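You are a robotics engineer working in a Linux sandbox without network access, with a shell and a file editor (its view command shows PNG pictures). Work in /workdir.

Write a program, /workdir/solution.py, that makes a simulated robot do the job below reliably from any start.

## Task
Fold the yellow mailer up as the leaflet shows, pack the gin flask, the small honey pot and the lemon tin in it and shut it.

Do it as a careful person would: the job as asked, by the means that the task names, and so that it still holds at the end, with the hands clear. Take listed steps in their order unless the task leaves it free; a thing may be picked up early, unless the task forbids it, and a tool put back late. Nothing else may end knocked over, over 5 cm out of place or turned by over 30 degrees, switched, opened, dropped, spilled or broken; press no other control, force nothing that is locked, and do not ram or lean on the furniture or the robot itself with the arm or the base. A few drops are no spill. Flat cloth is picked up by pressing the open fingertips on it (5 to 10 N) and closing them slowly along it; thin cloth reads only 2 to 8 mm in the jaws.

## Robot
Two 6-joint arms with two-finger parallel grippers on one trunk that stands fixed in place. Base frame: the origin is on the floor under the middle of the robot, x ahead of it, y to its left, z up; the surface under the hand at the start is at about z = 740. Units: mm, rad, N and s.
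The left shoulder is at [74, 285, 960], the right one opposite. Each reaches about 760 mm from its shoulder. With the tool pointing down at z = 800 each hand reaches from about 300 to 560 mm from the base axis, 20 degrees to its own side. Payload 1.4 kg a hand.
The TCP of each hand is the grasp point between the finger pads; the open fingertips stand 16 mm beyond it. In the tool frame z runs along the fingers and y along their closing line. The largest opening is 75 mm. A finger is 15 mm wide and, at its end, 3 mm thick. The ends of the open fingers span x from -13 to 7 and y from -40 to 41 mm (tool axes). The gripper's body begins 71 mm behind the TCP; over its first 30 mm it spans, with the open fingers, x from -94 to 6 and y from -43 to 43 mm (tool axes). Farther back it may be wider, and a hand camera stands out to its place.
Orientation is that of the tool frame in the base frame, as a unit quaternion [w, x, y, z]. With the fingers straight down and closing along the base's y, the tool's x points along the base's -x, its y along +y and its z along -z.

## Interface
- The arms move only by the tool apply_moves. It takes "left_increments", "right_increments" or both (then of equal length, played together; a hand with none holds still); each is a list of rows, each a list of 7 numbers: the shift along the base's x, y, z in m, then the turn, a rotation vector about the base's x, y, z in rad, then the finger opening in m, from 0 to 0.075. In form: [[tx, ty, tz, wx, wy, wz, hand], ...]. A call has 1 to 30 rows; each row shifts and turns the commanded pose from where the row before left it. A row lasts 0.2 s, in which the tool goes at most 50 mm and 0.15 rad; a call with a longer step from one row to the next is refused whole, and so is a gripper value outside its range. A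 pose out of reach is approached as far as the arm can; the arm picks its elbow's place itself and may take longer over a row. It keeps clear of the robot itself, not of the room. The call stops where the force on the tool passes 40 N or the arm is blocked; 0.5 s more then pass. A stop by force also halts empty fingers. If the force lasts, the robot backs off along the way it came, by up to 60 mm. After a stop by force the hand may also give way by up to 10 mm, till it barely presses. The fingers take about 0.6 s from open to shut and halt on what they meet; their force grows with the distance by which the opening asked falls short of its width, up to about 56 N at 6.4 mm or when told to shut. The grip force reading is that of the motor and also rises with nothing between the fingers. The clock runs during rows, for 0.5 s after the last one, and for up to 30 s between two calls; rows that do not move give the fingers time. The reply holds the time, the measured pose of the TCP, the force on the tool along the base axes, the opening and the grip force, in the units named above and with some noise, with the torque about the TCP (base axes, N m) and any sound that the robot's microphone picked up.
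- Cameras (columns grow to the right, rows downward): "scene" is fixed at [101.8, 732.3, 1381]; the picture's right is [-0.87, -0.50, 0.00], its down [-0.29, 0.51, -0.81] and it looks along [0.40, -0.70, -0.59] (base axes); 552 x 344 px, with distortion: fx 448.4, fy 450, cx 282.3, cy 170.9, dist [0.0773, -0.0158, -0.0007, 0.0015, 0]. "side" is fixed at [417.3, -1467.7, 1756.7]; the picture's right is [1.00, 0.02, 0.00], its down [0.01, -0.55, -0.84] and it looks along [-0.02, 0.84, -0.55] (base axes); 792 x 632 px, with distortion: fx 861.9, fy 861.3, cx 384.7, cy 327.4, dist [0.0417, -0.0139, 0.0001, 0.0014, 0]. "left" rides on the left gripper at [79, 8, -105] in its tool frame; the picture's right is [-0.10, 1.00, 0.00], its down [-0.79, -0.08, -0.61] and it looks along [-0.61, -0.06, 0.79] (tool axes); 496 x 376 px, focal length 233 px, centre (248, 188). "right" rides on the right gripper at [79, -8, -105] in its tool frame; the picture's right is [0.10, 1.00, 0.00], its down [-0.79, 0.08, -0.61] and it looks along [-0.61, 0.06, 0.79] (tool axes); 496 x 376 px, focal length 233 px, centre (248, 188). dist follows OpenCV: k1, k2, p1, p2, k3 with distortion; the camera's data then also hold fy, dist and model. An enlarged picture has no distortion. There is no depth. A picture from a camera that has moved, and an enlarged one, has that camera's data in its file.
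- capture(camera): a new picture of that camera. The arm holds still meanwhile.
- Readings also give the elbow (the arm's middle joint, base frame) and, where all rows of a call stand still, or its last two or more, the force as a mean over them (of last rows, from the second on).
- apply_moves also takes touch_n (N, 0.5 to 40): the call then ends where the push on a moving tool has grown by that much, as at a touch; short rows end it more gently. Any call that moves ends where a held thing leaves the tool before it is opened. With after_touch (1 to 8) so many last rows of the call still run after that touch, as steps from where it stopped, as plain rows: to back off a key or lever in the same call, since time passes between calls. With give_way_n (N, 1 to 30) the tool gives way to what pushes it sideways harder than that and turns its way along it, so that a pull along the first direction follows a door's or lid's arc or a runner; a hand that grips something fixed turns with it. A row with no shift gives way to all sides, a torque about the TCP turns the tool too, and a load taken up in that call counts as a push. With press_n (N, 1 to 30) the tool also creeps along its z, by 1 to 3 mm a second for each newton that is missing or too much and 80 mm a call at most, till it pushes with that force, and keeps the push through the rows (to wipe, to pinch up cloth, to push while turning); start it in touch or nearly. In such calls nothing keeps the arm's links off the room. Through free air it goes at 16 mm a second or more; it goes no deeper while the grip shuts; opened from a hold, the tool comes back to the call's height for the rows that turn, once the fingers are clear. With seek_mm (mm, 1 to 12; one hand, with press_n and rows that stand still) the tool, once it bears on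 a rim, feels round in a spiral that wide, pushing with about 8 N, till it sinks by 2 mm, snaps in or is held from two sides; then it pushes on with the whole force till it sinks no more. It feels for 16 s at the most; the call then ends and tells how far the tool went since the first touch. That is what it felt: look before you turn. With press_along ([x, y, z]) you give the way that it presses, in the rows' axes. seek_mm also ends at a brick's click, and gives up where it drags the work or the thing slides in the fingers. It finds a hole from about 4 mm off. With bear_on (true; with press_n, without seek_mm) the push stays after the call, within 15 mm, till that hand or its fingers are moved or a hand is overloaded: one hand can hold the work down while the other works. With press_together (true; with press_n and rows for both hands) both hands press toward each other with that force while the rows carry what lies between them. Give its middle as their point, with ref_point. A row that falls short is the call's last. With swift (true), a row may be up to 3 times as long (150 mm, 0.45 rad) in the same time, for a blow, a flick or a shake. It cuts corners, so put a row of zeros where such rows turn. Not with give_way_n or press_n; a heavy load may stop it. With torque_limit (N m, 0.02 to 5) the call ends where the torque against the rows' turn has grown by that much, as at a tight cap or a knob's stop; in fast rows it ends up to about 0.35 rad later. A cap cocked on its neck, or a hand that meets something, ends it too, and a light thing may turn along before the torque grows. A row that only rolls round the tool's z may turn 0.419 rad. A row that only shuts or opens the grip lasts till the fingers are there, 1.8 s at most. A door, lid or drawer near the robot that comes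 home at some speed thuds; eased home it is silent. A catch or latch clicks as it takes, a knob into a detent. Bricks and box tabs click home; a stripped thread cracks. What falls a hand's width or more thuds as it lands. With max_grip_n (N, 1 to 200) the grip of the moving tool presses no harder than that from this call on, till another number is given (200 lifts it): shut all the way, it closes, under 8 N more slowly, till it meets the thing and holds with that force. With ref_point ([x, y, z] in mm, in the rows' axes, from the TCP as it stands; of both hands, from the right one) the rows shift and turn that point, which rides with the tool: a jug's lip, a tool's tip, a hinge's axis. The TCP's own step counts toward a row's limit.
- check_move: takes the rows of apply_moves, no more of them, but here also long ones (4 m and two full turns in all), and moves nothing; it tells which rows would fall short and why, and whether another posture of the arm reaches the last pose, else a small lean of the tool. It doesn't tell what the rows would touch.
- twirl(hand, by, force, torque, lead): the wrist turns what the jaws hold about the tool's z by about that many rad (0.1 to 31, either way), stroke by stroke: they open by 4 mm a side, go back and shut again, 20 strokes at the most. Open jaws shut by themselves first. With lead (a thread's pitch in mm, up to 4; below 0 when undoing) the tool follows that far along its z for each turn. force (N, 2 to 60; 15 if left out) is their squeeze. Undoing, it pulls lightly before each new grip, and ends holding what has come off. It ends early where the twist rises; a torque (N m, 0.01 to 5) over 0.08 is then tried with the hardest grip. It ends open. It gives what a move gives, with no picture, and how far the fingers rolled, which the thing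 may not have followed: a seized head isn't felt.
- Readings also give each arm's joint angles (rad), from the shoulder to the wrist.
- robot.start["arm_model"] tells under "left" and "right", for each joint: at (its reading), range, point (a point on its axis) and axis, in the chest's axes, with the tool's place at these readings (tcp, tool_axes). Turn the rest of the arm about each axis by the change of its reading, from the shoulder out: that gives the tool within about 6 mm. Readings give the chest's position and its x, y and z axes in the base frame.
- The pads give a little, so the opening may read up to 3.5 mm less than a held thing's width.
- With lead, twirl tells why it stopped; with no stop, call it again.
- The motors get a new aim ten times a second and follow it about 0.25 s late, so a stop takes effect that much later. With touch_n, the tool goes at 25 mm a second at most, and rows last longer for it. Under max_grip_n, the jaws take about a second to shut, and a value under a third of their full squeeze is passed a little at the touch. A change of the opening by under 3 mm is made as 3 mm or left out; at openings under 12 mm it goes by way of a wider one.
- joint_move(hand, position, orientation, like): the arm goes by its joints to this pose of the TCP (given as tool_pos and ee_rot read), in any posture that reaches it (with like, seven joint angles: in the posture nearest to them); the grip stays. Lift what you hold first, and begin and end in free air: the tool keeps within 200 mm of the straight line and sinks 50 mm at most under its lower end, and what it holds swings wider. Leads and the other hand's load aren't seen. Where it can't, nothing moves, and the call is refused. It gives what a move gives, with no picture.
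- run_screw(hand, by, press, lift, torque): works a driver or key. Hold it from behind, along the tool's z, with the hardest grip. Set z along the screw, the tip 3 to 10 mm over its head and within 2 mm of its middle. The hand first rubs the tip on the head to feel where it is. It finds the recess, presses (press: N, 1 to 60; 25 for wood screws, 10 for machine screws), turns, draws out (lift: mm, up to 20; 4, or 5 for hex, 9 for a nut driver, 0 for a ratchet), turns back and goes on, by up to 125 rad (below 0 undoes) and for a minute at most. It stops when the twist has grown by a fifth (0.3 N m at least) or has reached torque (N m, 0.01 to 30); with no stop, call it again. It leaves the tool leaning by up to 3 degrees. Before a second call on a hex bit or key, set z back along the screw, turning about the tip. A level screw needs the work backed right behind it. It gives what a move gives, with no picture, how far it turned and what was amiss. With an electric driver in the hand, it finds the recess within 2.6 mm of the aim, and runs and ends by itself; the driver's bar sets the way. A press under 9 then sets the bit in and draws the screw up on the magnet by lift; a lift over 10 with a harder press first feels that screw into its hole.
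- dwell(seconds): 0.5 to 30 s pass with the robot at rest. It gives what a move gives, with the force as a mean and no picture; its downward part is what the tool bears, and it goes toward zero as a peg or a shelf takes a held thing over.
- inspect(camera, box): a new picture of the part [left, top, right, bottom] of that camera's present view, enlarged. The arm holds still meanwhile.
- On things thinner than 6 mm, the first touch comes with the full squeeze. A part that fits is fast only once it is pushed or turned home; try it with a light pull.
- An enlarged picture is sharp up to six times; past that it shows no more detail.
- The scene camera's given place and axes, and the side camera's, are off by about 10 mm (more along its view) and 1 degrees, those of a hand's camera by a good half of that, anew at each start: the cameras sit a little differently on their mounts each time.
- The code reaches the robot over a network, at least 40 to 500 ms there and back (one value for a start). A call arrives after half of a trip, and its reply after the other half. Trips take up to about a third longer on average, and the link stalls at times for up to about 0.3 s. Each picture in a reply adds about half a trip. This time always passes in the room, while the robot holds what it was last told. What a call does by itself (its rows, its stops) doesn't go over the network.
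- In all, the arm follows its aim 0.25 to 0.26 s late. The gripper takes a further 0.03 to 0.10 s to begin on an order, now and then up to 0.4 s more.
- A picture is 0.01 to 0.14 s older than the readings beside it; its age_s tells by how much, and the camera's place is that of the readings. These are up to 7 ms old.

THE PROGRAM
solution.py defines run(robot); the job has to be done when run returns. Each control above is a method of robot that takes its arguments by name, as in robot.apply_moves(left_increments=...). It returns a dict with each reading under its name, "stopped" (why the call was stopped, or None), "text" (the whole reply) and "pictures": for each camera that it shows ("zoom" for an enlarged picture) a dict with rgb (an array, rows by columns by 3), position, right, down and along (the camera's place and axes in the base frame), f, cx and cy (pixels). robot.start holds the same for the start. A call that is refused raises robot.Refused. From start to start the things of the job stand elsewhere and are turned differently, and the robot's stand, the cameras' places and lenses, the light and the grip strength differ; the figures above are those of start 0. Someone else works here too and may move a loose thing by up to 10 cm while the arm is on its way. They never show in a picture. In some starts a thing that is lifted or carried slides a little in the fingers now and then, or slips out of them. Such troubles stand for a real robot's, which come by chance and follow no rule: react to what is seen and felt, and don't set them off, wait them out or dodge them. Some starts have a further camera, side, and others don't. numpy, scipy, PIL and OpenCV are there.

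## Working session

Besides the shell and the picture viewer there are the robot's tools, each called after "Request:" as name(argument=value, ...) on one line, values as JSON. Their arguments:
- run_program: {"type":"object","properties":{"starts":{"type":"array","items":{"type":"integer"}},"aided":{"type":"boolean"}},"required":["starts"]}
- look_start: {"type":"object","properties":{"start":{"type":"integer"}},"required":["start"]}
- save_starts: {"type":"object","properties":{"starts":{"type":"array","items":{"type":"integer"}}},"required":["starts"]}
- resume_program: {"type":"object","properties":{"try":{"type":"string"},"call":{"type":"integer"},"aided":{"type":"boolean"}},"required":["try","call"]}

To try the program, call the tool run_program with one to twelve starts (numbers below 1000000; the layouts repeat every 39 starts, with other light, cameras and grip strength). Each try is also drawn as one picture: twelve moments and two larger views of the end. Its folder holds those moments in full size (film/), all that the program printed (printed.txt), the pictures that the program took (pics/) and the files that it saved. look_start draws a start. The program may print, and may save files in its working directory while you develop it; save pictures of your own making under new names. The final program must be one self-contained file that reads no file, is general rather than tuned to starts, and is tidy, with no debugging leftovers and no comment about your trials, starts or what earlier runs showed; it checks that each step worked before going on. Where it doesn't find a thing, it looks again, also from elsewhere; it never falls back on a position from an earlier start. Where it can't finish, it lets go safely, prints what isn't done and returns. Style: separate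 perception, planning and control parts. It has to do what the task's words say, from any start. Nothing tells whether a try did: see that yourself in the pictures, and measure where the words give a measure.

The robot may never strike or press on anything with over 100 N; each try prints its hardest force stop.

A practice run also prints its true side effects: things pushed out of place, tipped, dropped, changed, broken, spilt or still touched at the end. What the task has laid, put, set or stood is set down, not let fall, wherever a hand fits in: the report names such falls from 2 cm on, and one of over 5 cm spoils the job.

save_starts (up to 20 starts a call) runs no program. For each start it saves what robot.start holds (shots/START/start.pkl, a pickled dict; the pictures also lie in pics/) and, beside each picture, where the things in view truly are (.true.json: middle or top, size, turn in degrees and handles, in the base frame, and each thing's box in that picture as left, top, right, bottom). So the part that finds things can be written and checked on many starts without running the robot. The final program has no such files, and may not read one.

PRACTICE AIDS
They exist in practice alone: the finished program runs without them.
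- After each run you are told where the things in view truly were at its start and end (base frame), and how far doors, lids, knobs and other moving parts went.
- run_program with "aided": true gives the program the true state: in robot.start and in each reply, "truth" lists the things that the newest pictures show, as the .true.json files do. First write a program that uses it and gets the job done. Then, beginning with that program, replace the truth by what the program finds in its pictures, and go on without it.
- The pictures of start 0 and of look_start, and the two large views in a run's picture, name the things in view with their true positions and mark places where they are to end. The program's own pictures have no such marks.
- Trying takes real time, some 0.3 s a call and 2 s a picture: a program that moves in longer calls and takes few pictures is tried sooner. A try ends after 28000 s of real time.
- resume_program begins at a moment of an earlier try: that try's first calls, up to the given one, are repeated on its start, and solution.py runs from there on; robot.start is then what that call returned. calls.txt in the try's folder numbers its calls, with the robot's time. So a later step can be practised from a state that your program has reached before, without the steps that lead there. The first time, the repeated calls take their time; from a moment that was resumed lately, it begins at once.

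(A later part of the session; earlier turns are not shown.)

```bash
cd /workdir; cat dev/ops.py
```

```text
from ctl import *
HAND={1:'right',-1:'left'}; SIDE={1:'R',-1:'L'}
class Side:
    """mirrored view of the box frame: s=1 right hand and right side"""
    def __init__(m,e,s): m.e=e; m.s=s; m.h=HAND[s]; m.o=HAND[-s]; m.k=SIDE[s]
    def B(m,x,y,z): return m.e.B(m.s*x,y,z)
    def V(m,x,y,z): return m.e.V(m.s*x,y,z)
    def R(m,yaw,pitch,roll): return m.e.RB(m.s*yaw,pitch,m.s*roll)
    def go(m,w,**kw): m.e.path(**{m.h:w},**kw)
    def outer(m,w,z=16,x=0): return np.array([x,-m.s*w/2,z])
    def up(m,z,**kw): p=m.e.tgt[m.h].p.copy(); p[2]=max(p[2],741.5+z); return W(p,F=(0,0,0),**kw)
def hold(m,x=45,y=10,w=70,F=20):
    m.go([m.up(90),W(m.B(x,y,90),m.R(90,35,0),w)]); m.go([W(m.B(x,y,4)),W(F=m.V(0,0,-F))],step=20)
def park(m): m.go(W(F=(0,0,0))); m.go([m.up(100),W(m.B(190,-10,130),m.R(0,15,0))])
def scoop(m,x,y,pitch,w=36,F=6):
    e=m.e; R=m.R(0,pitch,12); a=e.low(R,w)
    m.go([m.up(75),W(m.B(x+10,y,75),R,w,at=a),W(m.B(x+6,y,7),at=a)]); e.settle(m.h)
    m.go([W(m.B(x+6,y,-1),at=a),W(F=m.V(0,0,-6)),W(m.B(x,y,-1),at=a,F=m.V(-F,0,-6)),W(F=m.V(-F,0,-3)),W(F=m.V(-F,0,0))],step=3)
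    return a
def polar(m,x0,y,t,r,at,off=0,fr=0,ft=0,**kw):
    t=np.radians(t); u=np.array([np.cos(t),0,np.sin(t)]); d=np.array([-u[2],0,u[0]])
    return W(m.B(*([x0,y,0]+u*r-d*off)),F=m.V(*(d*ft-u*fr)),at=at,**kw)
def ear(m,name,y,pitch):
    e=m.e; P=[name+m.k]; a=scoop(m,139,y,pitch)
    m.go([polar(m,90,y,t,49,a,fr=6,ft=min(t/10,1.5)) for t in(2,5,8,12,16,20,26,32,40,50,60)],step=2); e.show(m.h,'60',P,a)
    m.go([polar(m,90,y,t,r,a,1.5,fr,2) for t,r,fr in((66,44,3),(75,39,0),(90,38,0),(105,38,0),(120,38,0),(135,38,0),(150,38,0),(165,38,0),(178,38,0))],step=7); e.show(m.h,'178',P,a)
    m.go(polar(m,90,y,179,38,a,1.5,0,7),hold=1); e.show(m.h,'press',P,a)
    m.go([polar(m,90,y,t,40,a,1.5,0,max(0,t-90)/45) for t in range(165,70,-15)]+[polar(m,90,y,75,70,a)],step=10); e.show(m.h,'off',P,a)
def flap(m,pitch=0):
    e=m.e; P=[k+m.k for k in('out','top','in')]; a=scoop(m,213,0,pitch)
    m.go([polar(m,155,0,t,58,a,fr=6,ft=min(t/14,1)) for t in(3,8,14,22,32,44,56,68)],step=2); e.show(m.h,'68',P,a)
    m.go([W(F=(0,0,0)),polar(m,155,0,45,80,a)]); e.show(m.h,'off',P,a)
def onear(m,wall,th,s,t,x=90):
    """point of an ear (at 90 deg) when its wall stands at th; wall=-1 front, 1 back"""
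    th=np.radians(th); return m.B(x,wall*(54+s*np.cos(th)-t*np.sin(th)),s*np.sin(th)+t*np.cos(th))
def grab(m,wall,th,pitch,s=26,t=24,tag=''):
    e=m.e; name='front' if wall<0 else 'back'; P=[name,name[0]+'e'+m.k]; R=m.R(0,pitch,0)
    x=90+t*np.cos(np.radians(e.A.get(P[1],95)))
    G=lambda d,**kw: W(onear(m,wall,th,s,t,x)-d*R[:,2],R,at=(0,0,14),**kw)
    m.go([m.up(90),W(G(65).p,m.R(0,max(pitch,10),0),30),G(42)],free=True); e.settle(m.h); m.go(G(0),step=12)
    m.go(W(w=0),hold=3); e.show(m.h,'pinch',P,(0,0,14))
def drop(m,d=55): m.go(W(w=28,F=(0,0,0)),hold=2); m.go(away(m.e,m.h,d))
def stroke(m,wall,deg,F=0,to=None):
    e=m.e; name='front' if wall<0 else 'back'; P=[name,name[0]+'e'+m.k]
    ws=swing(e,m.h,(0,wall*54,0),(wall,0,0),deg,F=m.V(0,0,-F))
    if to is not None:
        for k,w in enumerate(ws):
            f=(k+1)/len(ws); r=Rz((to[2]-e.yaw)*f); w.p=e.c+f*(np.array([*to[:2],741.5])-e.c)+r@(w.p-e.c); w.R=r@w.R
    m.go(ws,step=10); e.sync(); e.show(m.h,'swing',P); e.log('   box',e.c,e.yaw)
def carry(m,c,yaw):
    e=m.e; t=e.tgt[m.h]; out=[]
    for f in np.linspace(0,1,6)[1:]:
        r=Rz((yaw-e.yaw)*f); out.append(W(e.c+f*(np.array([*c,741.5])-e.c)+r@(t.p-e.c)+[0,0,2*(f<1)],r@t.R))
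    m.go(out,step=12); e.sync()
def chamfer(wall,th,t):
    s=54-(t-24.5)*15/24.5; th=np.radians(th); return np.array([wall*(54+s*np.cos(th)-t*np.sin(th)),s*np.sin(th)+t*np.cos(th)])
def span(m,a,b,x,pitch=0,dz=0,**kw):
    """fingertips on the points a (front) and b (back), given as (y,z)"""
    d=b-a; R=m.R(90,pitch,0); R=rv(m.e.V(1,0,0)*np.arctan2(d[1],d[0]))@R
    return W(m.B(x,*((a+b)/2+[0,dz])),R,np.hypot(*d)-3,**kw)
def wallgrip(m,f,d=0,x=55,**kw): s=m.s; return onpanel(m.e,'front',{'front':f},(s*(x+.42*d),-96-.9*d),(-s*.42,.9),(s,0),**kw)
def TR(m,pitch,roll): return rv(m.e.V(0,1,0)*np.radians(m.s*roll))@m.R(0,pitch,0)
def onin(al,be,ga,r,off=1.5):
    Q,t=panel_frames({'outR':al,'topR':be,'inR':ga})['inR']; return (Q@[158.2+r,0,-off]+t)[[0,2]],Q[:,2]
def tipat(m,P,pitch,roll,w,inner=False,y=-4,**kw):
    """lowest end corner of the outer (or inner) finger's pad at P=(x,z)"""
    return W(m.B(P[0],y,P[1]),TR(m,pitch,roll),w,at=np.array([5.*(pitch>10),(1 if inner else -1)*m.s*w/2,16]),**kw)
def strad(m,O,I,pitch,**kw):
    d=np.array(I,float)-O; return tipat(m,O,pitch,np.degrees(np.arctan2(d[1],-d[0])),np.hypot(*d),**kw)
def pass_a(m,pitch=35):
    e=m.e; P=[k+m.k for k in('out','top','in')]+['front','back']; b0=e.A[P[1]]
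    def fn(k): p,n=onin(*k[:4]); return tipat(m,p,pitch,k[4],k[5]),m.V(*n)
    m.go([W(m.B(170,-50,110),TR(m,pitch,20),44),tipat(m,(232,40),pitch,42,44),tipat(m,(226,5),pitch,42,44)],free=True); e.settle(m.h)
    m.go([tipat(m,(208,5),pitch,42,44),fn((0,14,0,42,42,44))[0]],step=6); e.show(m.h,'under',P)
    f=follow(e,m.h,fn,keys([(0,14,0,42,42,44),(10,36,3,39,42,44),(45,42,6,36,35,44),(90,48,8,36,25,44),(92,92,10,36,15,44)],[1,2,2,2]),P,0.3)
    m.go([fn(k)[0] for k in keys([(92,90,10,36,15,44),(42,35,0,36,35,44)],6)]+[W(F=(0,0,0))],step=15)
    m.go(away(e,m.h,45)); e.show(m.h,'off',P)
def pass_b(m,pitch=35):
    e=m.e; P=[k+m.k for k in('out','top','in')]+['front','back']; a0=[e.A[k] for k in P[:3]]
    I=lambda *k: onin(*k,2.5)[0]
    lead=lambda *k,**kw: strad(m,I(*k)+[48,-34],I(*k),pitch,**kw)
    w=lead(a0[0]-10,a0[1]-8,0,34); m.go([W(w.p+[0,0,35],w.R,w.w,at=w.at),w],free=True); e.settle(m.h)
    m.go([lead(*k,34,F=m.V(-1,0,-1)) for k in keys([(a0[0],a0[1],0),(88,80,6)],3)],step=6); e.show(m.h,'lead',P)
    m.go([strad(m,(95,o),I(*k),pitch,F=m.V(-1,0,-2)) for o,k in [(30,(90,85,6,35)),(30,(90,95,12,36)),(28,(90,97,25,38)),(26,(90,97,40,40)),(22,(90,95,58,43))]],step=6); e.show(m.h,58,P)
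    G=lambda roll,w,**kw: tipat(m,(97,18),pitch,roll,w,**kw)
    m.go(G(-5,26,F=(0,0,0)),hold=2); e.show(m.h,26,P)
    m.go(G(-5,14),hold=1); m.go(W(w=0),hold=3); e.show(m.h,'shut',P); e.mark('shut')
    seat(m)
def seat(m):
    e=m.e; P=[k+m.k for k in('out','top','in')]+['front','back']
    m.go(W(w=0),hold=3,max_grip_n=10); e.show(m.h,'light',P); e.log(e.r[m.h+'_gripper_force'])
    for F in(8,14,20): m.go(W(F=(0,0,-F)),hold=1); e.show(m.h,F,P)
    m.go(W(F=(0,0,0)),max_grip_n=200)
    m.go(W(w=26),hold=3); e.show(m.h,'open',P); e.sync()
    m.go([W(m.B(90,-10,45),m.R(0,35,0),26),W(m.B(90,-10,75))]); e.show(m.h,'off',P)
    m.go([W(m.B(90,0,72),m.R(0,35,0),0)],hold=3); m.go([W(m.B(90,0,61)),W(F=(0,0,-13))],step=5,hold=2); e.show(m.h,'press',P)
    m.go([W(F=(0,0,0)),W(m.B(90,0,72))]); e.show(m.h,'done',P)
def holdwall(m,pitch=35):
    e=m.e; m.go([W(m.B(90,-10,75),m.R(0,pitch,0),30)],hold=2); m.go([W(m.B(90,-4,36))],step=12); m.go(W(w=0),hold=3); m.go(W(F=(0,0,-5)))
def nudge(m,wall,pitch=35):
    e=m.e; y=wall*22+(2 if wall<0 else -8)
    m.go([tipat(m,(108,70),pitch,0,40,y=y),tipat(m,(108,25),pitch,0,40,y=y),tipat(m,(80,25),pitch,0,40,y=y),tipat(m,(108,25),pitch,0,40,y=y)],step=12,free=True)
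def turn(m,c,yaw):
    e=m.e; e.sync(); m.go([W(m.B(110,-30,200),m.R(0,35,0),30),W(m.B(100,-30,100))],free=True); m.go([W(m.B(90,-10,72))],hold=2); m.go([W(m.B(90,-4,38))],step=12); m.go(W(w=0),hold=3,max_grip_n=200)
    carry(m,c,yaw); m.go(W(w=30),hold=2); m.go([W(m.B(90,-15,80)),W(m.B(110,-30,230)),W(np.array([330,-m.s*300,970.]),tool(0,20,0))],free=True); e.sync(); e.log('box',e.c,e.yaw)
def put(m,p,yaw,z,to,w,grip):
    e=m.e; Z=np.array([0,0,1.]); to=np.array(to)+[0,0,z+1.5]
    m.go([m.up(130),W(p+110*Z,tool(yaw,0,0),75),W(p+45*Z)]); e.settle(m.h); m.go(W(p+z*Z),step=10); m.go(W(w=0),hold=3,max_grip_n=grip); e.log(e.r[m.h+'_width'],e.tip(m.h)[0]-p)
    m.go([W(p+150*Z),W(m.B(200,60,170),m.R(90,0,-4)),W(m.B(150,-15,150)),W(m.B(to[0]+30,-30,110),m.R(90,0,-4)),W(m.B(to[0],to[1]-4,85))],free=True); e.settle(m.h)
    m.go(W(m.B(*to)+12*Z),step=12,free=True); e.settle(m.h); m.go(W(m.B(*to)),step=6); e.show(m.h,'down',[]); m.go(W(w=w),hold=3); m.go([W(m.B(to[0],to[1]-4,90)),W(m.B(to[0]+30,-30,110)),W(m.B(150,-15,150)),W(m.B(200,60,170)),W(np.array([330,-m.s*300,930.]),tool(0,20,0))],free=True); e.sync()
    e.look('side',(0,0,40),110); e.log([(t['name'],e.inB(np.array(t['centre']))) for t in e.r['truth'] if 'mailer' not in t['name'] and 'centre' in t],e.c,e.yaw)
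def wing(m,w=56):
    e=m.e; P=['wing'+m.k,'lid','back']; a=np.array([0,-m.s*w/2,16]); 
    def K(t,r,yaw,f=0,off=2,z=120):
        t=np.radians(t); u=np.array([np.cos(t),-np.sin(t),0]); n=np.array([-np.sin(t),-np.cos(t),0])
        return W(m.B(*([82,54,z]+r*u-off*n)),m.R(yaw,60,0),w,m.V(*n*f),a)
    m.go([W(m.B(200,10,170),m.R(60,45,0),w),K(-8,80,78,z=130),K(-12,36,78)],free=True); e.settle(m.h); e.show(m.h,'at',P,a); e.look('side',(40*m.s,20,100),130)
    for seg in([(0,36,78,1),(15,36,78,1.5),(30,36,78,1.5),(45,36,78,1.5)],[(60,36,78,1.5),(75,36,78,1.5),(90,36,75,1.5)],[(105,36,70,1.5),(120,36,65,1.5),(135,36,60,1.5)],[(150,36,55,1.5),(165,36,50,1.5),(180,36,50,2)]):
        m.go([K(*k) for k in seg],step=6); e.show(m.h,seg[-1][0],P,a)
    m.go([K(t,38,y,0) for t,y in((160,50),(140,55),(120,60),(100,65),(80,65))]+[K(70,80,65)],step=10); e.show(m.h,'off',P,a); e.look('side',(40*m.s,20,100),130)
    m.go([W(m.B(200,-10,170),m.R(60,45,0)),W(np.array([330,-m.s*300,930.]),tool(0,20,0))],free=True); e.sync()
def tuck(m,beta=70):
    e=m.e; P=['tuck','lid','back']; b=np.radians(beta); l=e.A.get('lid',0)
    def K(ph,lid,d=0,**kw): return onpanel(e,'tuck',dict(back=90,lid=lid,tuck=ph),(m.s*(15+d*np.cos(b)),248+d*np.sin(b)),(-m.s*np.cos(b),-np.sin(b)),(m.s*np.sin(b),-np.cos(b)),**kw)
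    w=K(0,l,w=50); w.R=K(22,l).R; u=W(w.p+[0,0,35]+m.V(0,-8,0),w.R,50)
    m.go([W(m.B(100,-20,240),w.R,50),u,w],free=True); e.settle(m.h); e.look('side',(0,20,150),130); e.show(m.h,'at',P)
    m.go(K(22,l,w=0),hold=3); e.show(m.h,'pinch',P)
    for ph,lid in((45,-3),(70,-8),(92,-10)): m.go(K(ph,lid),step=8); e.show(m.h,ph,P)
    e.look('side',(0,20,150),130)
    m.go(K(70,0),step=8); m.go(W(w=50),hold=2); m.go(away(e,m.h,45)); e.show(m.h,'off',P)
    m.go([W(m.B(150,-60,200)),W(np.array([330,-m.s*300,930.]),tool(0,20,0))],free=True); e.sync()
def holdfront(m,pitch=45,y=-30):
    e=m.e; e.sync(); R=m.R(0,pitch,0); P=m.B(90,y,42)
    m.go([W(P+m.V(20,-5,110),R,30),W(P+m.V(0,-5,28))],free=True); e.settle(m.h); m.go(W(P),step=12); m.go(W(w=0),hold=3,max_grip_n=200); m.go(W(F=(0,0,-5))); e.show(m.h,'held',[])
def letgo(m):
    m.go(W(w=30,F=(0,0,0)),hold=2); m.go([W(m.e.tgt[m.h].p+m.V(0,-10,45)),W(m.e.tgt[m.h].p+m.V(70,-10,90)),W(np.array([330,-m.s*300,930.]),tool(0,20,0))],free=True)
def onwing(m,a,lid,d=0,p=62,**kw):
    p=np.radians(p); s=m.s
    return onpanel(m.e,'wing'+m.k,{'back':90,'lid':lid,'wing'+m.k:a},(s*(100+d*np.sin(p)),176+d*np.cos(p)),(-s*np.sin(p),-np.cos(p)),(s*np.cos(p),-np.sin(p)),**kw)
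def pinchwing(m):
    e=m.e; l=e.A.get('lid',0); w=onwing(m,0,l,55,w=40); w.R=onwing(m,12,l).R; u=onwing(m,0,l,w=40); u.R=w.R
    m.go([W(m.B(210,0,180),m.R(60,45,0),40),w],free=True); e.settle(m.h); m.go(u,free=True); m.go(W(w=0),hold=3,max_grip_n=200); e.show(m.h,'pinch',['wing'+m.k,'lid'])
def tuck2(m,beta=70):
    e=m.e; P=['tuck','lid','back']; b=np.radians(beta); l=e.A.get('lid',0); o=Side(e,-m.s)
    def K(ph,lid,d=0,**kw): return onpanel(e,'tuck',dict(back=90,lid=lid,tuck=ph),(m.s*(25+d*np.cos(b)),248+d*np.sin(b)),(-m.s*np.cos(b),-np.sin(b)),(m.s*np.sin(b),-np.cos(b)),**kw)
    w=K(0,l,w=50); w.R=K(22,l).R; u=W(w.p+[0,0,35]+m.V(0,-8,0),w.R,50)
    m.go([W(m.B(100,-20,240),w.R,50),u,w],free=True); e.settle(m.h); e.show(m.h,'at',P)
    m.go(K(22,l,w=0),hold=3); e.show(m.h,'pinch',P)
    for ph,lid in((45,-3),(70,-10),(100,-18)): e.path(**{m.h:K(ph,lid),o.h:onwing(o,12,lid)},step=8); e.show(m.h,ph,P)
    e.look('side',(0,20,150),130)
    e.path(**{m.h:K(60,0),o.h:onwing(o,12,0)},step=8); m.go(W(w=50),hold=2); m.go(away(e,m.h,45)); e.show(m.h,'off',P)
    m.go([W(m.B(150,-40,200))],free=True)
def both(e,fn,**kw): e.path(right=fn(Side(e,1)),left=fn(Side(e,-1)),**kw)
def twistwings(e):
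    P=['wingR','wingL','lid','tuck']
    for seg in((25,40,55),(66,78,88)): both(e,lambda m:[onwing(m,a,0) for a in seg],step=8); e.show('right',seg[-1],P)
    e.look('side',(0,20,120),130)
    both(e,lambda m:[onwing(m,a,0) for a in(75,65,55)],step=10); e.sync()
def drag(e,pitch=45):
    P=['wingR','wingL','lid','tuck']
    def K(m,a,lid,f,off=1.5,ft=0):
        Q,t=panel_frames({'back':90,'lid':lid,'wingR':a})['wingR']
        return W(m.B(*(Q@[82+32,112+76,-off]+t)),m.R(70,pitch,0),0,m.V(*(Q[:,2]*f+ft*np.array([0,-np.cos(np.radians(lid)),-np.sin(np.radians(lid))]))),(0,0,16))
    both(e,lambda m:[W(m.B(150,-10,140),m.R(40,50,0),0),K(m,45,0,0,18)],free=True); e.settle('right'); e.settle('left'); e.look('side',(0,20,120),130)
    for seg in([(50,0,1),(65,2,2),(80,5,3),(98,10,3)],[(98,20,3,1.5,1),(98,30,3,1.5,1.5)],[(98,40,3,1.5,1.5),(98,50,3,1.5,1.5)],[(98,60,3,1.5,1.5)]):
        both(e,lambda m:[K(m,*k) for k in seg],step=6); e.show('right',seg[-1],P); e.show('left',seg[-1],P)
    e.look('side',(0,20,80),130); e.mark('dragged')
    both(e,lambda m:[K(m,90,60,0,30)],step=8); e.show('right','off',P); both(e,lambda m:W(np.array([330,-m.s*300,930.]),tool(0,20,0)),free=True); e.show('right','off',P); e.look('side',(0,20,80),130); e.sync()
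def sandwich(m,a,lid,p=60,r=34,l=64,w=None,back=4,**kw):
    """front fingertip on the wing's outer face at angle a, rear finger behind the lid"""
    p=np.radians(p); s=m.s; t=np.radians(a); x=max(54,82+r*np.cos(t)+1.5*np.sin(t)); f=r*np.sin(t)-1.5*np.cos(t)+3*max(0,-np.cos(t))
    return onpanel(m.e,'lid',{'back':90,'lid':lid},(s*x,112+l,(f-back)/2),(-s*np.sin(p),-np.cos(p)),(s*np.cos(p),-np.sin(p)),w=f+back if w is None else w,**kw)
def overfold(e,top=54):
    P=['wingR','wingL','lid','tuck']
    def start(m,d): w=sandwich(m,65,0,back=12); w.p=w.p+m.V(d,0,0); return w
    both(e,lambda m:[W(m.B(190,-10,160),m.R(50,55,0),44),start(m,50)],free=True); e.settle('right'); e.settle('left'); e.look('side',(0,20,120),130)
    for seg in([65,80,95],[110,125,140],[155,170]):
        both(e,lambda m:[sandwich(m,a,0,back=np.interp(a,[65,110],[12,3])) for a in seg],step=8,hold=1); e.show('right',seg[-1],P)
    both(e,lambda m:W(w=0),hold=3); e.show('right','shut',P); e.look('side',(0,20,120),130)
    for seg in([10,20,30],np.linspace(40,top,3)): both(e,lambda m:[sandwich(m,170,a,w=0) for a in seg],step=10); e.show('right',seg[-1],P)
    e.look('side',(0,20,100),130)
    both(e,lambda m:[sandwich(m,170,a,w=0) for a in(42,30,20)],step=10)
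    def out(m): w=sandwich(m,75,20,back=8); w.p=w.p+m.V(45,0,0); return w
    both(e,lambda m:[sandwich(m,a,20,back=6) for a in(150,130,110,90)]+[out(m)],step=10); e.show('right','off',P)
    both(e,lambda m:W(np.array([330,-m.s*300,930.]),tool(0,20,0)),free=True); e.show('right','off',P); e.look('side',(0,20,80),130); e.sync()

def squeeze(m):
    e=m.e; P=['wingR','wingL','lid','tuck']
    m.go(W(w=26),hold=2); m.go(away(e,m.h,45)); e.show(m.h,'free',P); e.sync()
    w=sandwich(m,40,0,back=12); w.p=w.p+m.V(38,0,0)
    m.go([w,sandwich(m,30,0,back=12)],free=True); e.settle(m.h)
    for seg in([45,60,75,90],[105,120,135],[150,165]):
        m.go([sandwich(m,a,0,back=np.interp(a,[125,165],[14,5]),F=m.V(-np.interp(a,[45,90,135,165],[0,2.5,2.5,1]),0,0)) for a in seg],step=8,hold=1); e.show(m.h,seg[-1],P)
    m.go(sandwich(m,170,0,w=0,F=(0,0,0)),hold=3); e.show(m.h,'shut',P); e.look('side',(0,20,120),130)
def bendlid(e,top=54):
    P=['wingR','wingL','lid','tuck']
    for seg in([10,20,30],np.linspace(40,top,3)): both(e,lambda m:[sandwich(m,170,a,w=0) for a in seg],step=10); e.show('right',seg[-1],P)
    e.look('side',(0,20,100),130)
    both(e,lambda m:[sandwich(m,170,a,w=0) for a in(42,30,20)],step=10)
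    def out(m): w=sandwich(m,75,20,back=8); w.p=w.p+m.V(45,0,0); return w
    both(e,lambda m:[sandwich(m,a,20,back=6) for a in(150,130,110,90)]+[out(m)],step=10); e.show('right','off',P)
    both(e,lambda m:W(np.array([330,-m.s*300,930.]),tool(0,20,0)),free=True); e.show('right','off',P); e.look('side',(0,20,80),130); e.sync()

def ontuck(m,lid,ph,r=30,off=1.5,pitch=55,**kw):
    Q,t=panel_frames({'back':90,'lid':lid,'tuck':ph})['tuck']
    return W(m.B(*(Q@[4,216.7+r,-off]+t)),m.R(15,pitch,0),0,at=(0,0,16),**kw),m.V(*Q[:,2])
def leave(m,lid):
    w=sandwich(m,75,lid,back=8); w.p=w.p+m.V(45,0,0)
    m.go([sandwich(m,a,lid,back=6) for a in(150,130,110,90)]+[w],step=10)
def shut(e,top=68):
    R=Side(e,1); L=Side(e,-1); P=['wingR','wingL','lid','tuck']
    leave(R,0); R.go(W(R.B(170,-60,190),R.R(30,45,0),0),free=True); e.sync()
    c0,y0=e.c.copy(),e.yaw; ws=[]
    for a in(10,20,30,40,50): e.c=c0+(np.array([460,0,741.5])-c0)*a/50; e.yaw=y0+(-96-y0)*a/50; ws.append(sandwich(L,170,a,w=0))
    L.go(ws,step=10); e.A['lid']=50; e.sync(); e.show('left',50,P)
    R.go([ontuck(R,50,48,off=45)[0],ontuck(R,50,48,off=12)[0]],free=True); e.settle('right'); e.look('side',(0,0,90),130)
    f=follow(e,'right',lambda k:ontuck(R,50,k[0],pitch=k[1]),keys([(48,55),(120,62)],5),P,0.5)
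    e.look('side',(0,0,90),130); e.mark('folded')
    for lid,ph in((56,118),(62,114),(top,109)):
        w,d=ontuck(R,lid,ph,pitch=62); w.F=d*f; e.path(right=w,left=sandwich(L,170,lid,w=0),step=5); e.show('right',lid,P); e.show('left',lid,P)
    e.look('side',(0,0,70),130)
    R.go(ontuck(R,top,109,off=16,pitch=62,F=(0,0,0))[0],step=6); e.show('right','back',P)
    def on(lid,off,**kw): Q,t=panel_frames({'back':90,'lid':lid})['lid']; return W(R.B(*(Q@[15,200,-off]+t)),R.R(15,35,0),0,**kw)
    R.go([W(R.B(15,-65,125),R.R(15,45,0)),on(top,22),on(top,2,F=(0,0,-2))],step=10); e.show('right','top',P)
    L.go(W(w=11),hold=2); L.go(W(e.tgt['left'].p+L.V(60,0,12)),step=10); e.show('left','out',P); e.look('side',(0,0,70),130); e.mark('in')
    L.go(W(np.array([330,300,930.]),tool(0,20,0)))
    for lid,F in((76,3),(83,4),(90,5),(90,10)): R.go(on(lid,1.5,F=(0,0,-F)),step=5,hold=1); e.show('right',lid,P)
    R.go([on(90,1.5,F=(0,0,0)),on(90,60)],step=10,hold=5); e.show('right','off',P); e.look('side',(0,0,50),130)

def trim(e,to=83):
    P=['wingR','wingL','lid','tuck']; e.sync()
    def out(m): w=sandwich(m,75,0,back=8); w.p=w.p+m.V(40,0,0); return w
    both(e,lambda m:[sandwich(m,a,0,back=6) for a in(150,130,110,90)]+[out(m)],step=10); e.sync()
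    def at(m,d,a=to): w=onwing(m,90,0,d,w=40); w.R=onwing(m,a,0).R; return w
    both(e,lambda m:[W(m.B(125,-10,140),at(m,0,50).R,40),at(m,50),at(m,0)],free=False,step=15)
    both(e,lambda m:onwing(m,to,0,w=0),hold=3); e.show('right','trim',P); e.look('side',(0,20,120),130); e.sync()
def tuck3(m,beta=70,a=83):
    e=m.e; P=['tuck','lid','wingR','wingL']; b=np.radians(beta); o=Side(e,-m.s)
    m.go(W(w=24),hold=2); m.go(away(e,m.h,50)); e.show(m.h,'free',P)
    def K(ph,lid,d=0,**kw): return onpanel(e,'tuck',dict(back=90,lid=lid,tuck=ph),(m.s*(38+d*np.cos(b)),248+d*np.sin(b)),(-m.s*np.cos(b),-np.sin(b)),(m.s*np.sin(b),-np.cos(b)),**kw)
    w=K(0,0,w=50); w.R=K(22,0).R; u=W(w.p+[0,0,35]+m.V(0,-8,0),w.R,50)
    m.go([W(m.B(100,-20,240),w.R,50),u,w],free=True); e.settle(m.h); e.show(m.h,'at',P)
    m.go(K(22,0,w=0),hold=3); e.show(m.h,'pinch',P)
    for ph,lid in((45,-3),(70,-8),(96,-14)): e.path(**{m.h:K(ph,lid),o.h:onwing(o,a,lid)},step=8); e.show(m.h,ph,P)
    e.look('side',(0,20,150),130)
    e.path(**{m.h:K(60,0),o.h:onwing(o,a,0)},step=8); m.go(W(w=50),hold=2); m.go(away(e,m.h,45)); e.show(m.h,'off',P); e.A.setdefault('tuck',48)
    m.go([W(m.B(150,-40,200))],free=True)
    o.go(W(w=14),hold=2); o.go([away(e,o.h,45),W(o.B(170,-30,190),o.R(20,40,0)),W(np.array([330,-o.s*300,930.]),tool(0,20,0))]); e.show(o.h,'off',P); e.sync()
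def astride(m,lid,ph,rt=36,rl=72,pitch=25,x=10,gt=0,gl=0,flat=None,**kw):
    F=panel_frames({'back':90,'lid':lid,'tuck':ph}); Q,t=F['tuck']; a=(Q@[0,216.7+rt,-1.5-gt]+t)[1:]; Q,t=F['lid']; b=(Q@[0,112+rl,-1.5-gl]+t)[1:]
    if flat is not None: b=a+[flat,0]
    d=b-a; R=rv(m.e.V(1,0,0)*np.arctan2(d[1],d[0]))@m.R(90,pitch,0)
    return W(m.B(x,*(a+b)/2),R,np.hypot(*d),at=(5,0,16),**kw)
def close(m):
    e=m.e; P=['tuck','lid','wingR','wingL']; l=e.A.get('lid',0); V=lambda y,z:m.V(0,y,z)
    w=astride(m,l,48,gt=12,flat=59); m.go([W(w.p+V(-20,40),w.R,w.w,at=w.at),w],free=True); e.settle(m.h); e.look('side',(0,0,130),130)
    for seg in([(l,50,0),(l+8,58,1.5),(25,62,2)],[(35,63,2.5),(45,64,2.5)],[(55,66,2.5)]):
        m.go([astride(m,a,b,flat=59,F=V(0,-f)) for a,b,f in seg],step=6,hold=1); e.show(m.h,seg[-1],P,(5,0,16))
    e.look('side',(0,0,90),130); e.mark('astride')
    for seg in([(55,76,.7,3.5),(55,86,1.5,4)],[(55,96,2,4),(55,106,2.5,4)],[(55,116,2.5,4)]):
        m.go([astride(m,a,b,F=V(fy,-fz)) for a,b,fy,fz in seg],step=5,hold=1); e.show(m.h,seg[-1],P,(5,0,16))
    e.look('side',(0,0,90),130)
    for a,b,rt in((62,113,33),(69,108,27)): m.go(astride(m,a,b,rt),step=5,hold=1); e.show(m.h,a,P,(5,0,16))
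    e.look('side',(0,0,70),130)
    for a,b,fz in((73,102,4),(82,96,5),(90,90,6),(90,90,12)): m.go(astride(m,a,b,8,gt=18,F=V(0,-fz)),step=5,hold=1); e.show(m.h,a,P,(5,0,16))
    m.go([W(F=(0,0,0)),m.up(120)],hold=5); e.show(m.h,'off',P); m.go(W(np.array([330,-m.s*300,930.]),tool(0,20,0))); e.look('side',(0,0,50),130); e.show(m.h,'end',P)

def presstop(m,F=18,pitch=58):
    e=m.e; R=m.R(90,pitch,0); a=(5,0,16)
    m.go([W(m.B(150,0,110),R,60),W(m.B(91,0,68),at=a)],free=True); e.settle(m.h); m.go([W(m.B(91,0,59.5),at=a),W(F=(0,0,-F))],step=5); e.show(m.h,'press',[],a)
def close2(m):
    e=m.e; P=['tuck','lid','wingR','wingL']; l=e.A.get('lid',0); V=lambda y,z:m.V(0,y,z); o=Side(e,-m.s)
    w=astride(m,l,48,gt=12,flat=59); m.go([W(w.p+V(-20,40),w.R,w.w,at=w.at),w],free=True); e.settle(m.h)
    m.go([astride(m,a,b,flat=59,F=V(0,-f)) for a,b,f in[(l,50,0),(l+8,58,2.5),(20,68,4),(30,80,4.5)]],step=6,hold=1); e.show(m.h,30,P,(5,0,16))
    presstop(o); e.look('side',(0,0,90),130); e.mark('astride')
    for seg in([(37,92,1,4.5,50)],[(42,103,2,4,None)],[(46,114,2.5,4,None)],[(54,116,2.5,4,None)]):
        m.go([astride(m,a,b,F=V(fy,-fz),flat=fl) for a,b,fy,fz,fl in seg],step=5,hold=1); e.show(m.h,seg[-1],P,(5,0,16))
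    e.look('side',(0,0,90),130)
    for a,b,rt in((62,113,33),(69,108,27)): m.go(astride(m,a,b,rt),step=5,hold=1); e.show(m.h,a,P,(5,0,16))
    e.look('side',(0,0,70),130)
    for a,b,fz in((73,102,4),(82,96,5),(90,90,6),(90,90,12)): m.go(astride(m,a,b,8,gt=18,F=V(0,-fz)),step=5,hold=1); e.show(m.h,a,P,(5,0,16))
    m.go([W(F=(0,0,0)),m.up(120)],hold=5); e.show(m.h,'off',P); o.go([W(F=(0,0,0)),W(o.B(150,0,110))]); both(e,lambda m:W(np.array([330,-m.s*300,930.]),tool(0,20,0))); e.look('side',(0,0,50),130); e.show(m.h,'end',P)

def backstop(m,x=20,roll=48,F=8):
    e=m.e; R=TR(m,2,roll); a=(6,0,16)
    m.go([W(m.B(150,85,150),R,0),W(m.B(x+25,72,45),at=a),W(m.B(x,66,12),at=a)],free=True); e.settle(m.h)
    m.go([W(m.B(x,58,8),at=a),W(m.B(x,58,-3),at=a),W(F=(0,0,-F))],step=5); e.show(m.h,'stop',[],a)
def close3(m,x=-15):
    e=m.e; P=['tuck','lid','wingR','wingL']; l=e.A.get('lid',0); V=lambda y,z:m.V(0,y,z); o=Side(e,-m.s)
    backstop(o)
    w=astride(m,l,48,gt=12,flat=59,x=x); m.go([W(w.p+V(-20,40),w.R,w.w,at=w.at),w],free=True); e.settle(m.h)
    m.go([astride(m,a,b,flat=59,x=x,F=V(0,-f)) for a,b,f in[(l,50,0),(l+8,58,2.5),(20,68,3.5),(30,80,3.5)]],step=6,hold=1); e.show(m.h,30,P,(5,0,16))
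    e.look('side',(0,0,90),130); e.mark('astride')
    for seg in([(37,92,1.5,3,56)],[(42,103,3,3,52)],[(46,114,4,2.5,50)],[(54,116,4,2.5,None)]):
        m.go([astride(m,a,b,x=x,F=V(fy,-fz),flat=fl) for a,b,fy,fz,fl in seg],step=5,hold=1); e.show(m.h,seg[-1],P,(5,0,16))
    e.look('side',(0,0,90),130); e.look('left',half=200)
    for a,b,rt in((62,113,33),(69,108,27)): m.go(astride(m,a,b,rt,x=x),step=5,hold=1); e.show(m.h,a,P,(5,0,16))
    e.look('side',(0,0,70),130)
    for a,b,fz in((73,102,4),(82,96,5),(90,90,6),(90,90,12)): m.go(astride(m,a,b,8,gt=18,x=x,F=V(0,-fz)),step=5,hold=1); e.show(m.h,a,P,(5,0,16))
    m.go([W(F=(0,0,0)),m.up(120)],hold=5); e.show(m.h,'off',P); o.go([W(F=(0,0,0)),W(o.B(45,75,45)),W(o.B(150,85,150))]); both(e,lambda m:W(np.array([330,-m.s*300,930.]),tool(0,20,0))); e.look('side',(0,0,50),130); e.show(m.h,'end',P)
def presslid(m,x=0):
    e=m.e; P=['tuck','lid','wingR','wingL']; e.sync()
    def on(lid,off,**kw): Q,t=panel_frames({'back':90,'lid':lid})['lid']; return W(m.B(*(Q@[x,195,-off]+t)),m.R(45,20,0),0,**kw)
    m.go([on(70,50),on(72,8)],step=20); e.show(m.h,'top',P)
    for lid,F in((80,2),(86,4),(90,5),(92,10),(92,15)): m.go(on(lid,1.5,F=(0,0,-F)),step=5,hold=2); e.show(m.h,lid,P)
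    m.go([on(90,1.5,F=(0,0,0)),on(90,60)],step=10,hold=5); e.show(m.h,'off',P)
    m.go(W(np.array([330,-m.s*350,1000.]),tool(0,20,0)),hold=25); e.look('side',(0,0,50),130); e.show(m.h,'end',P)
```

```bash
cd /workdir; cat dev/exp.py
```

```text
from model import *
STD=('clock','left_','right_','chest','left joints','right joints')
class Exp(Bot):
    DQ={'right':np.radians([-1.3,-0.8,1.5,-1,-2.8,0.4]),'left':np.radians([-0.1,-1,2.1,-3,-1.3,-0.1])}
    def __init__(s,robot,state=None):
        s.robot=robot; s.r=robot.start; s.f=open('log.txt','w'); s.n=0; s.hist=[]
        s.st=pickle.load(open('/workdir/shots/0/start.pkl','rb'))
        s.arm={h:Arm(s.st['arm_model'][h]) for h in('left','right')}
        s.cmd={h:[s.pos(h),s.rot(h),s.r[h+'_width']] for h in s.arm}
        s.tgt={h:[*s.tip(h),s.r[h+'_width']] for h in s.arm}
        s.c=np.array([398.3,-62.6,741.5]); s.yaw=-98.3; s.pics=[]
        if state:
            s.cmd,s.tgt,s.c,s.yaw=pickle.load(open(state,'rb'))
    def mark(s,name): pickle.dump((s.cmd,s.tgt,s.c,s.yaw),open(name+'.pkl','wb')); s.log('MARK',name,'call',s.n)
    def tip(s,h):
        p,R=s.arm[h].fk(q6(s.r,h)+s.DQ[h]); return p+16*R[:,2],R
    def B(s,*p): return s.c+Rz(s.yaw)@np.array(p,float)
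    def inB(s,p): return Rz(s.yaw).T@(p-s.c)
    def RB(s,*a): return Rz(s.yaw+90)@tool(*a)
    def read_pose(s,h,p,R,q0):
        q,e=s.arm[h].ik(p-16*R[:,2],R,q0)
        if e>2e-3: s.log('UNREACH',h,p,e,q); raise RuntimeError('unreachable')
        return (*s.arm[h].fk(q-s.DQ[h]),q)
    def path(s,left=None,right=None,step=25,turn=0.12,hold=0,**kw):
        """each hand: list of (tip position, R, width); None keeps"""
        W={h:(w if isinstance(w,list) else [w]) for h,w in(('left',left),('right',right)) if w is not None}
        K=max(len(w) for w in W.values()); seq={h:[] for h in W}; qs={h:[] for h in W}; q={h:q6(s.r,h)+s.DQ[h] for h in W}
        for k in range(K):
            N=1; seg={}
            for h,w in W.items():
                c=s.tgt[h]; t=w[min(k,len(w)-1)]; t=[c[i] if i>=len(t) or t[i] is None else t[i] for i in range(3)]
                a=Rot.from_matrix(t[1]@c[1].T).as_rotvec(); seg[h]=(c,t,a); s.tgt[h]=t
                N=max(N,int(np.ceil(np.linalg.norm(t[0]-c[0])/step)),int(np.ceil(np.linalg.norm(a)/turn)))
            for h,(c,t,a) in seg.items():
                for f in np.arange(1,N+1)/N:
                    p,R,q[h]=s.read_pose(h,c[0]+f*(t[0]-c[0]),rv(a*f)@c[1],q[h]); seq[h].append((p,R,t[2])); qs[h].append((q[h],t[2]))
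        rows={h:[] for h in W}; mg=1e9
        for k in range(len(qs[h])):
            S=[spheres(s.arm[a],a,*(qs[a][k] if a in W else (q6(s.r,a)+s.DQ[a],s.tgt[a][2]))) for a in('left','right')]; mg=min(mg,gap(*S))
        if mg<8: s.log('GAP',round(mg))
        if mg<-3: raise RuntimeError('arms too close')
        for h in W:
            for p,R,g in seq[h]+[seq[h][-1]]*hold:
                c=s.cmd[h]; rows[h].append([*((p-c[0])/1000),*Rot.from_matrix(R@c[1].T).as_rotvec(),g/1000]); s.cmd[h]=[p,R,g]
        for k in range(0,len(rows[h]),30):
            s.r=s.robot.apply_moves(**{h+'_increments':[list(map(float,x)) for x in v[k:k+30]] for h,v in rows.items()},**kw); s.n+=1
            ex=[l for l in s.r['text'].split('\n') if not l.startswith(STD)]
            if ex: s.log('TEXT',ex)
            if s.r['stopped'] or any('short by' in l for l in ex):
                s.look('scene'); raise RuntimeError('stopped')
    def show(s,h,tag='',parts=None):
        a=angles(s.r); p=s.inB(s.tip(h)[0])
        try: c,y=true_pose(s.r); m=f'{s.inB(c)[:2]} {y-s.yaw:.1f}'
        except KeyError: m=''
        s.log(s.n,tag,h[0],'tgt',s.inB(s.tgt[h][0]),'at',p,'F',Rz(s.yaw).T@s.force(h),'w',s.r[h+'_width'],'box',m,{k:v for k,v in a.items() if (abs(v)>1.5 if parts is None else k in parts)})
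    def look(s,cam='side',at=(0,0,20),half=130):
        if cam in('left','right'): p=s.cap(cam)
        else:
            p0=s.st['pictures'][cam]; P=s.B(*at); c=proj(p0,P); h=half*p0['f']/((P-p0['position'])@p0['along']); a=p0['rgb'].shape[1]/p0['rgb'].shape[0]
            s.r={**s.r,**s.robot.inspect(camera=cam,box=[float(x) for x in(c[0]-h*a,c[1]-h,c[0]+h*a,c[1]+h)])}; s.n+=1; p=s.r['pictures']['zoom']
        im=cv2.resize((255*(p['rgb'][:,:,::-1]/255.)**0.8).astype('u1'),(480,360),interpolation=cv2.INTER_AREA); cv2.putText(im,str(s.n),(5,20),0,0.7,(0,0,255),2)
        s.pics.append(im); L=s.pics+[0*im]*(-len(s.pics)%3)
        cv2.imwrite('/workdir/v/a.png',np.vstack([np.hstack(L[i:i+3]) for i in range(0,len(L),3)]))
        return p
    def sync(s):
        c,y=true_pose(s.r); s.c=c; s.yaw=y
    def low(s,R,w):
        """offset from the lower finger's tip to the point between the tips"""
        return R[:,1]*np.sign(R[2,1])*w/2
    def ang(s,*names):
        a=angles(s.r); return ' '.join(f'{n}={a.get(n)}' for n in names)
def guard(f):
    def run(robot):
        try: f(robot)
        except RuntimeError as x: print('ERR',x)
    return run
```

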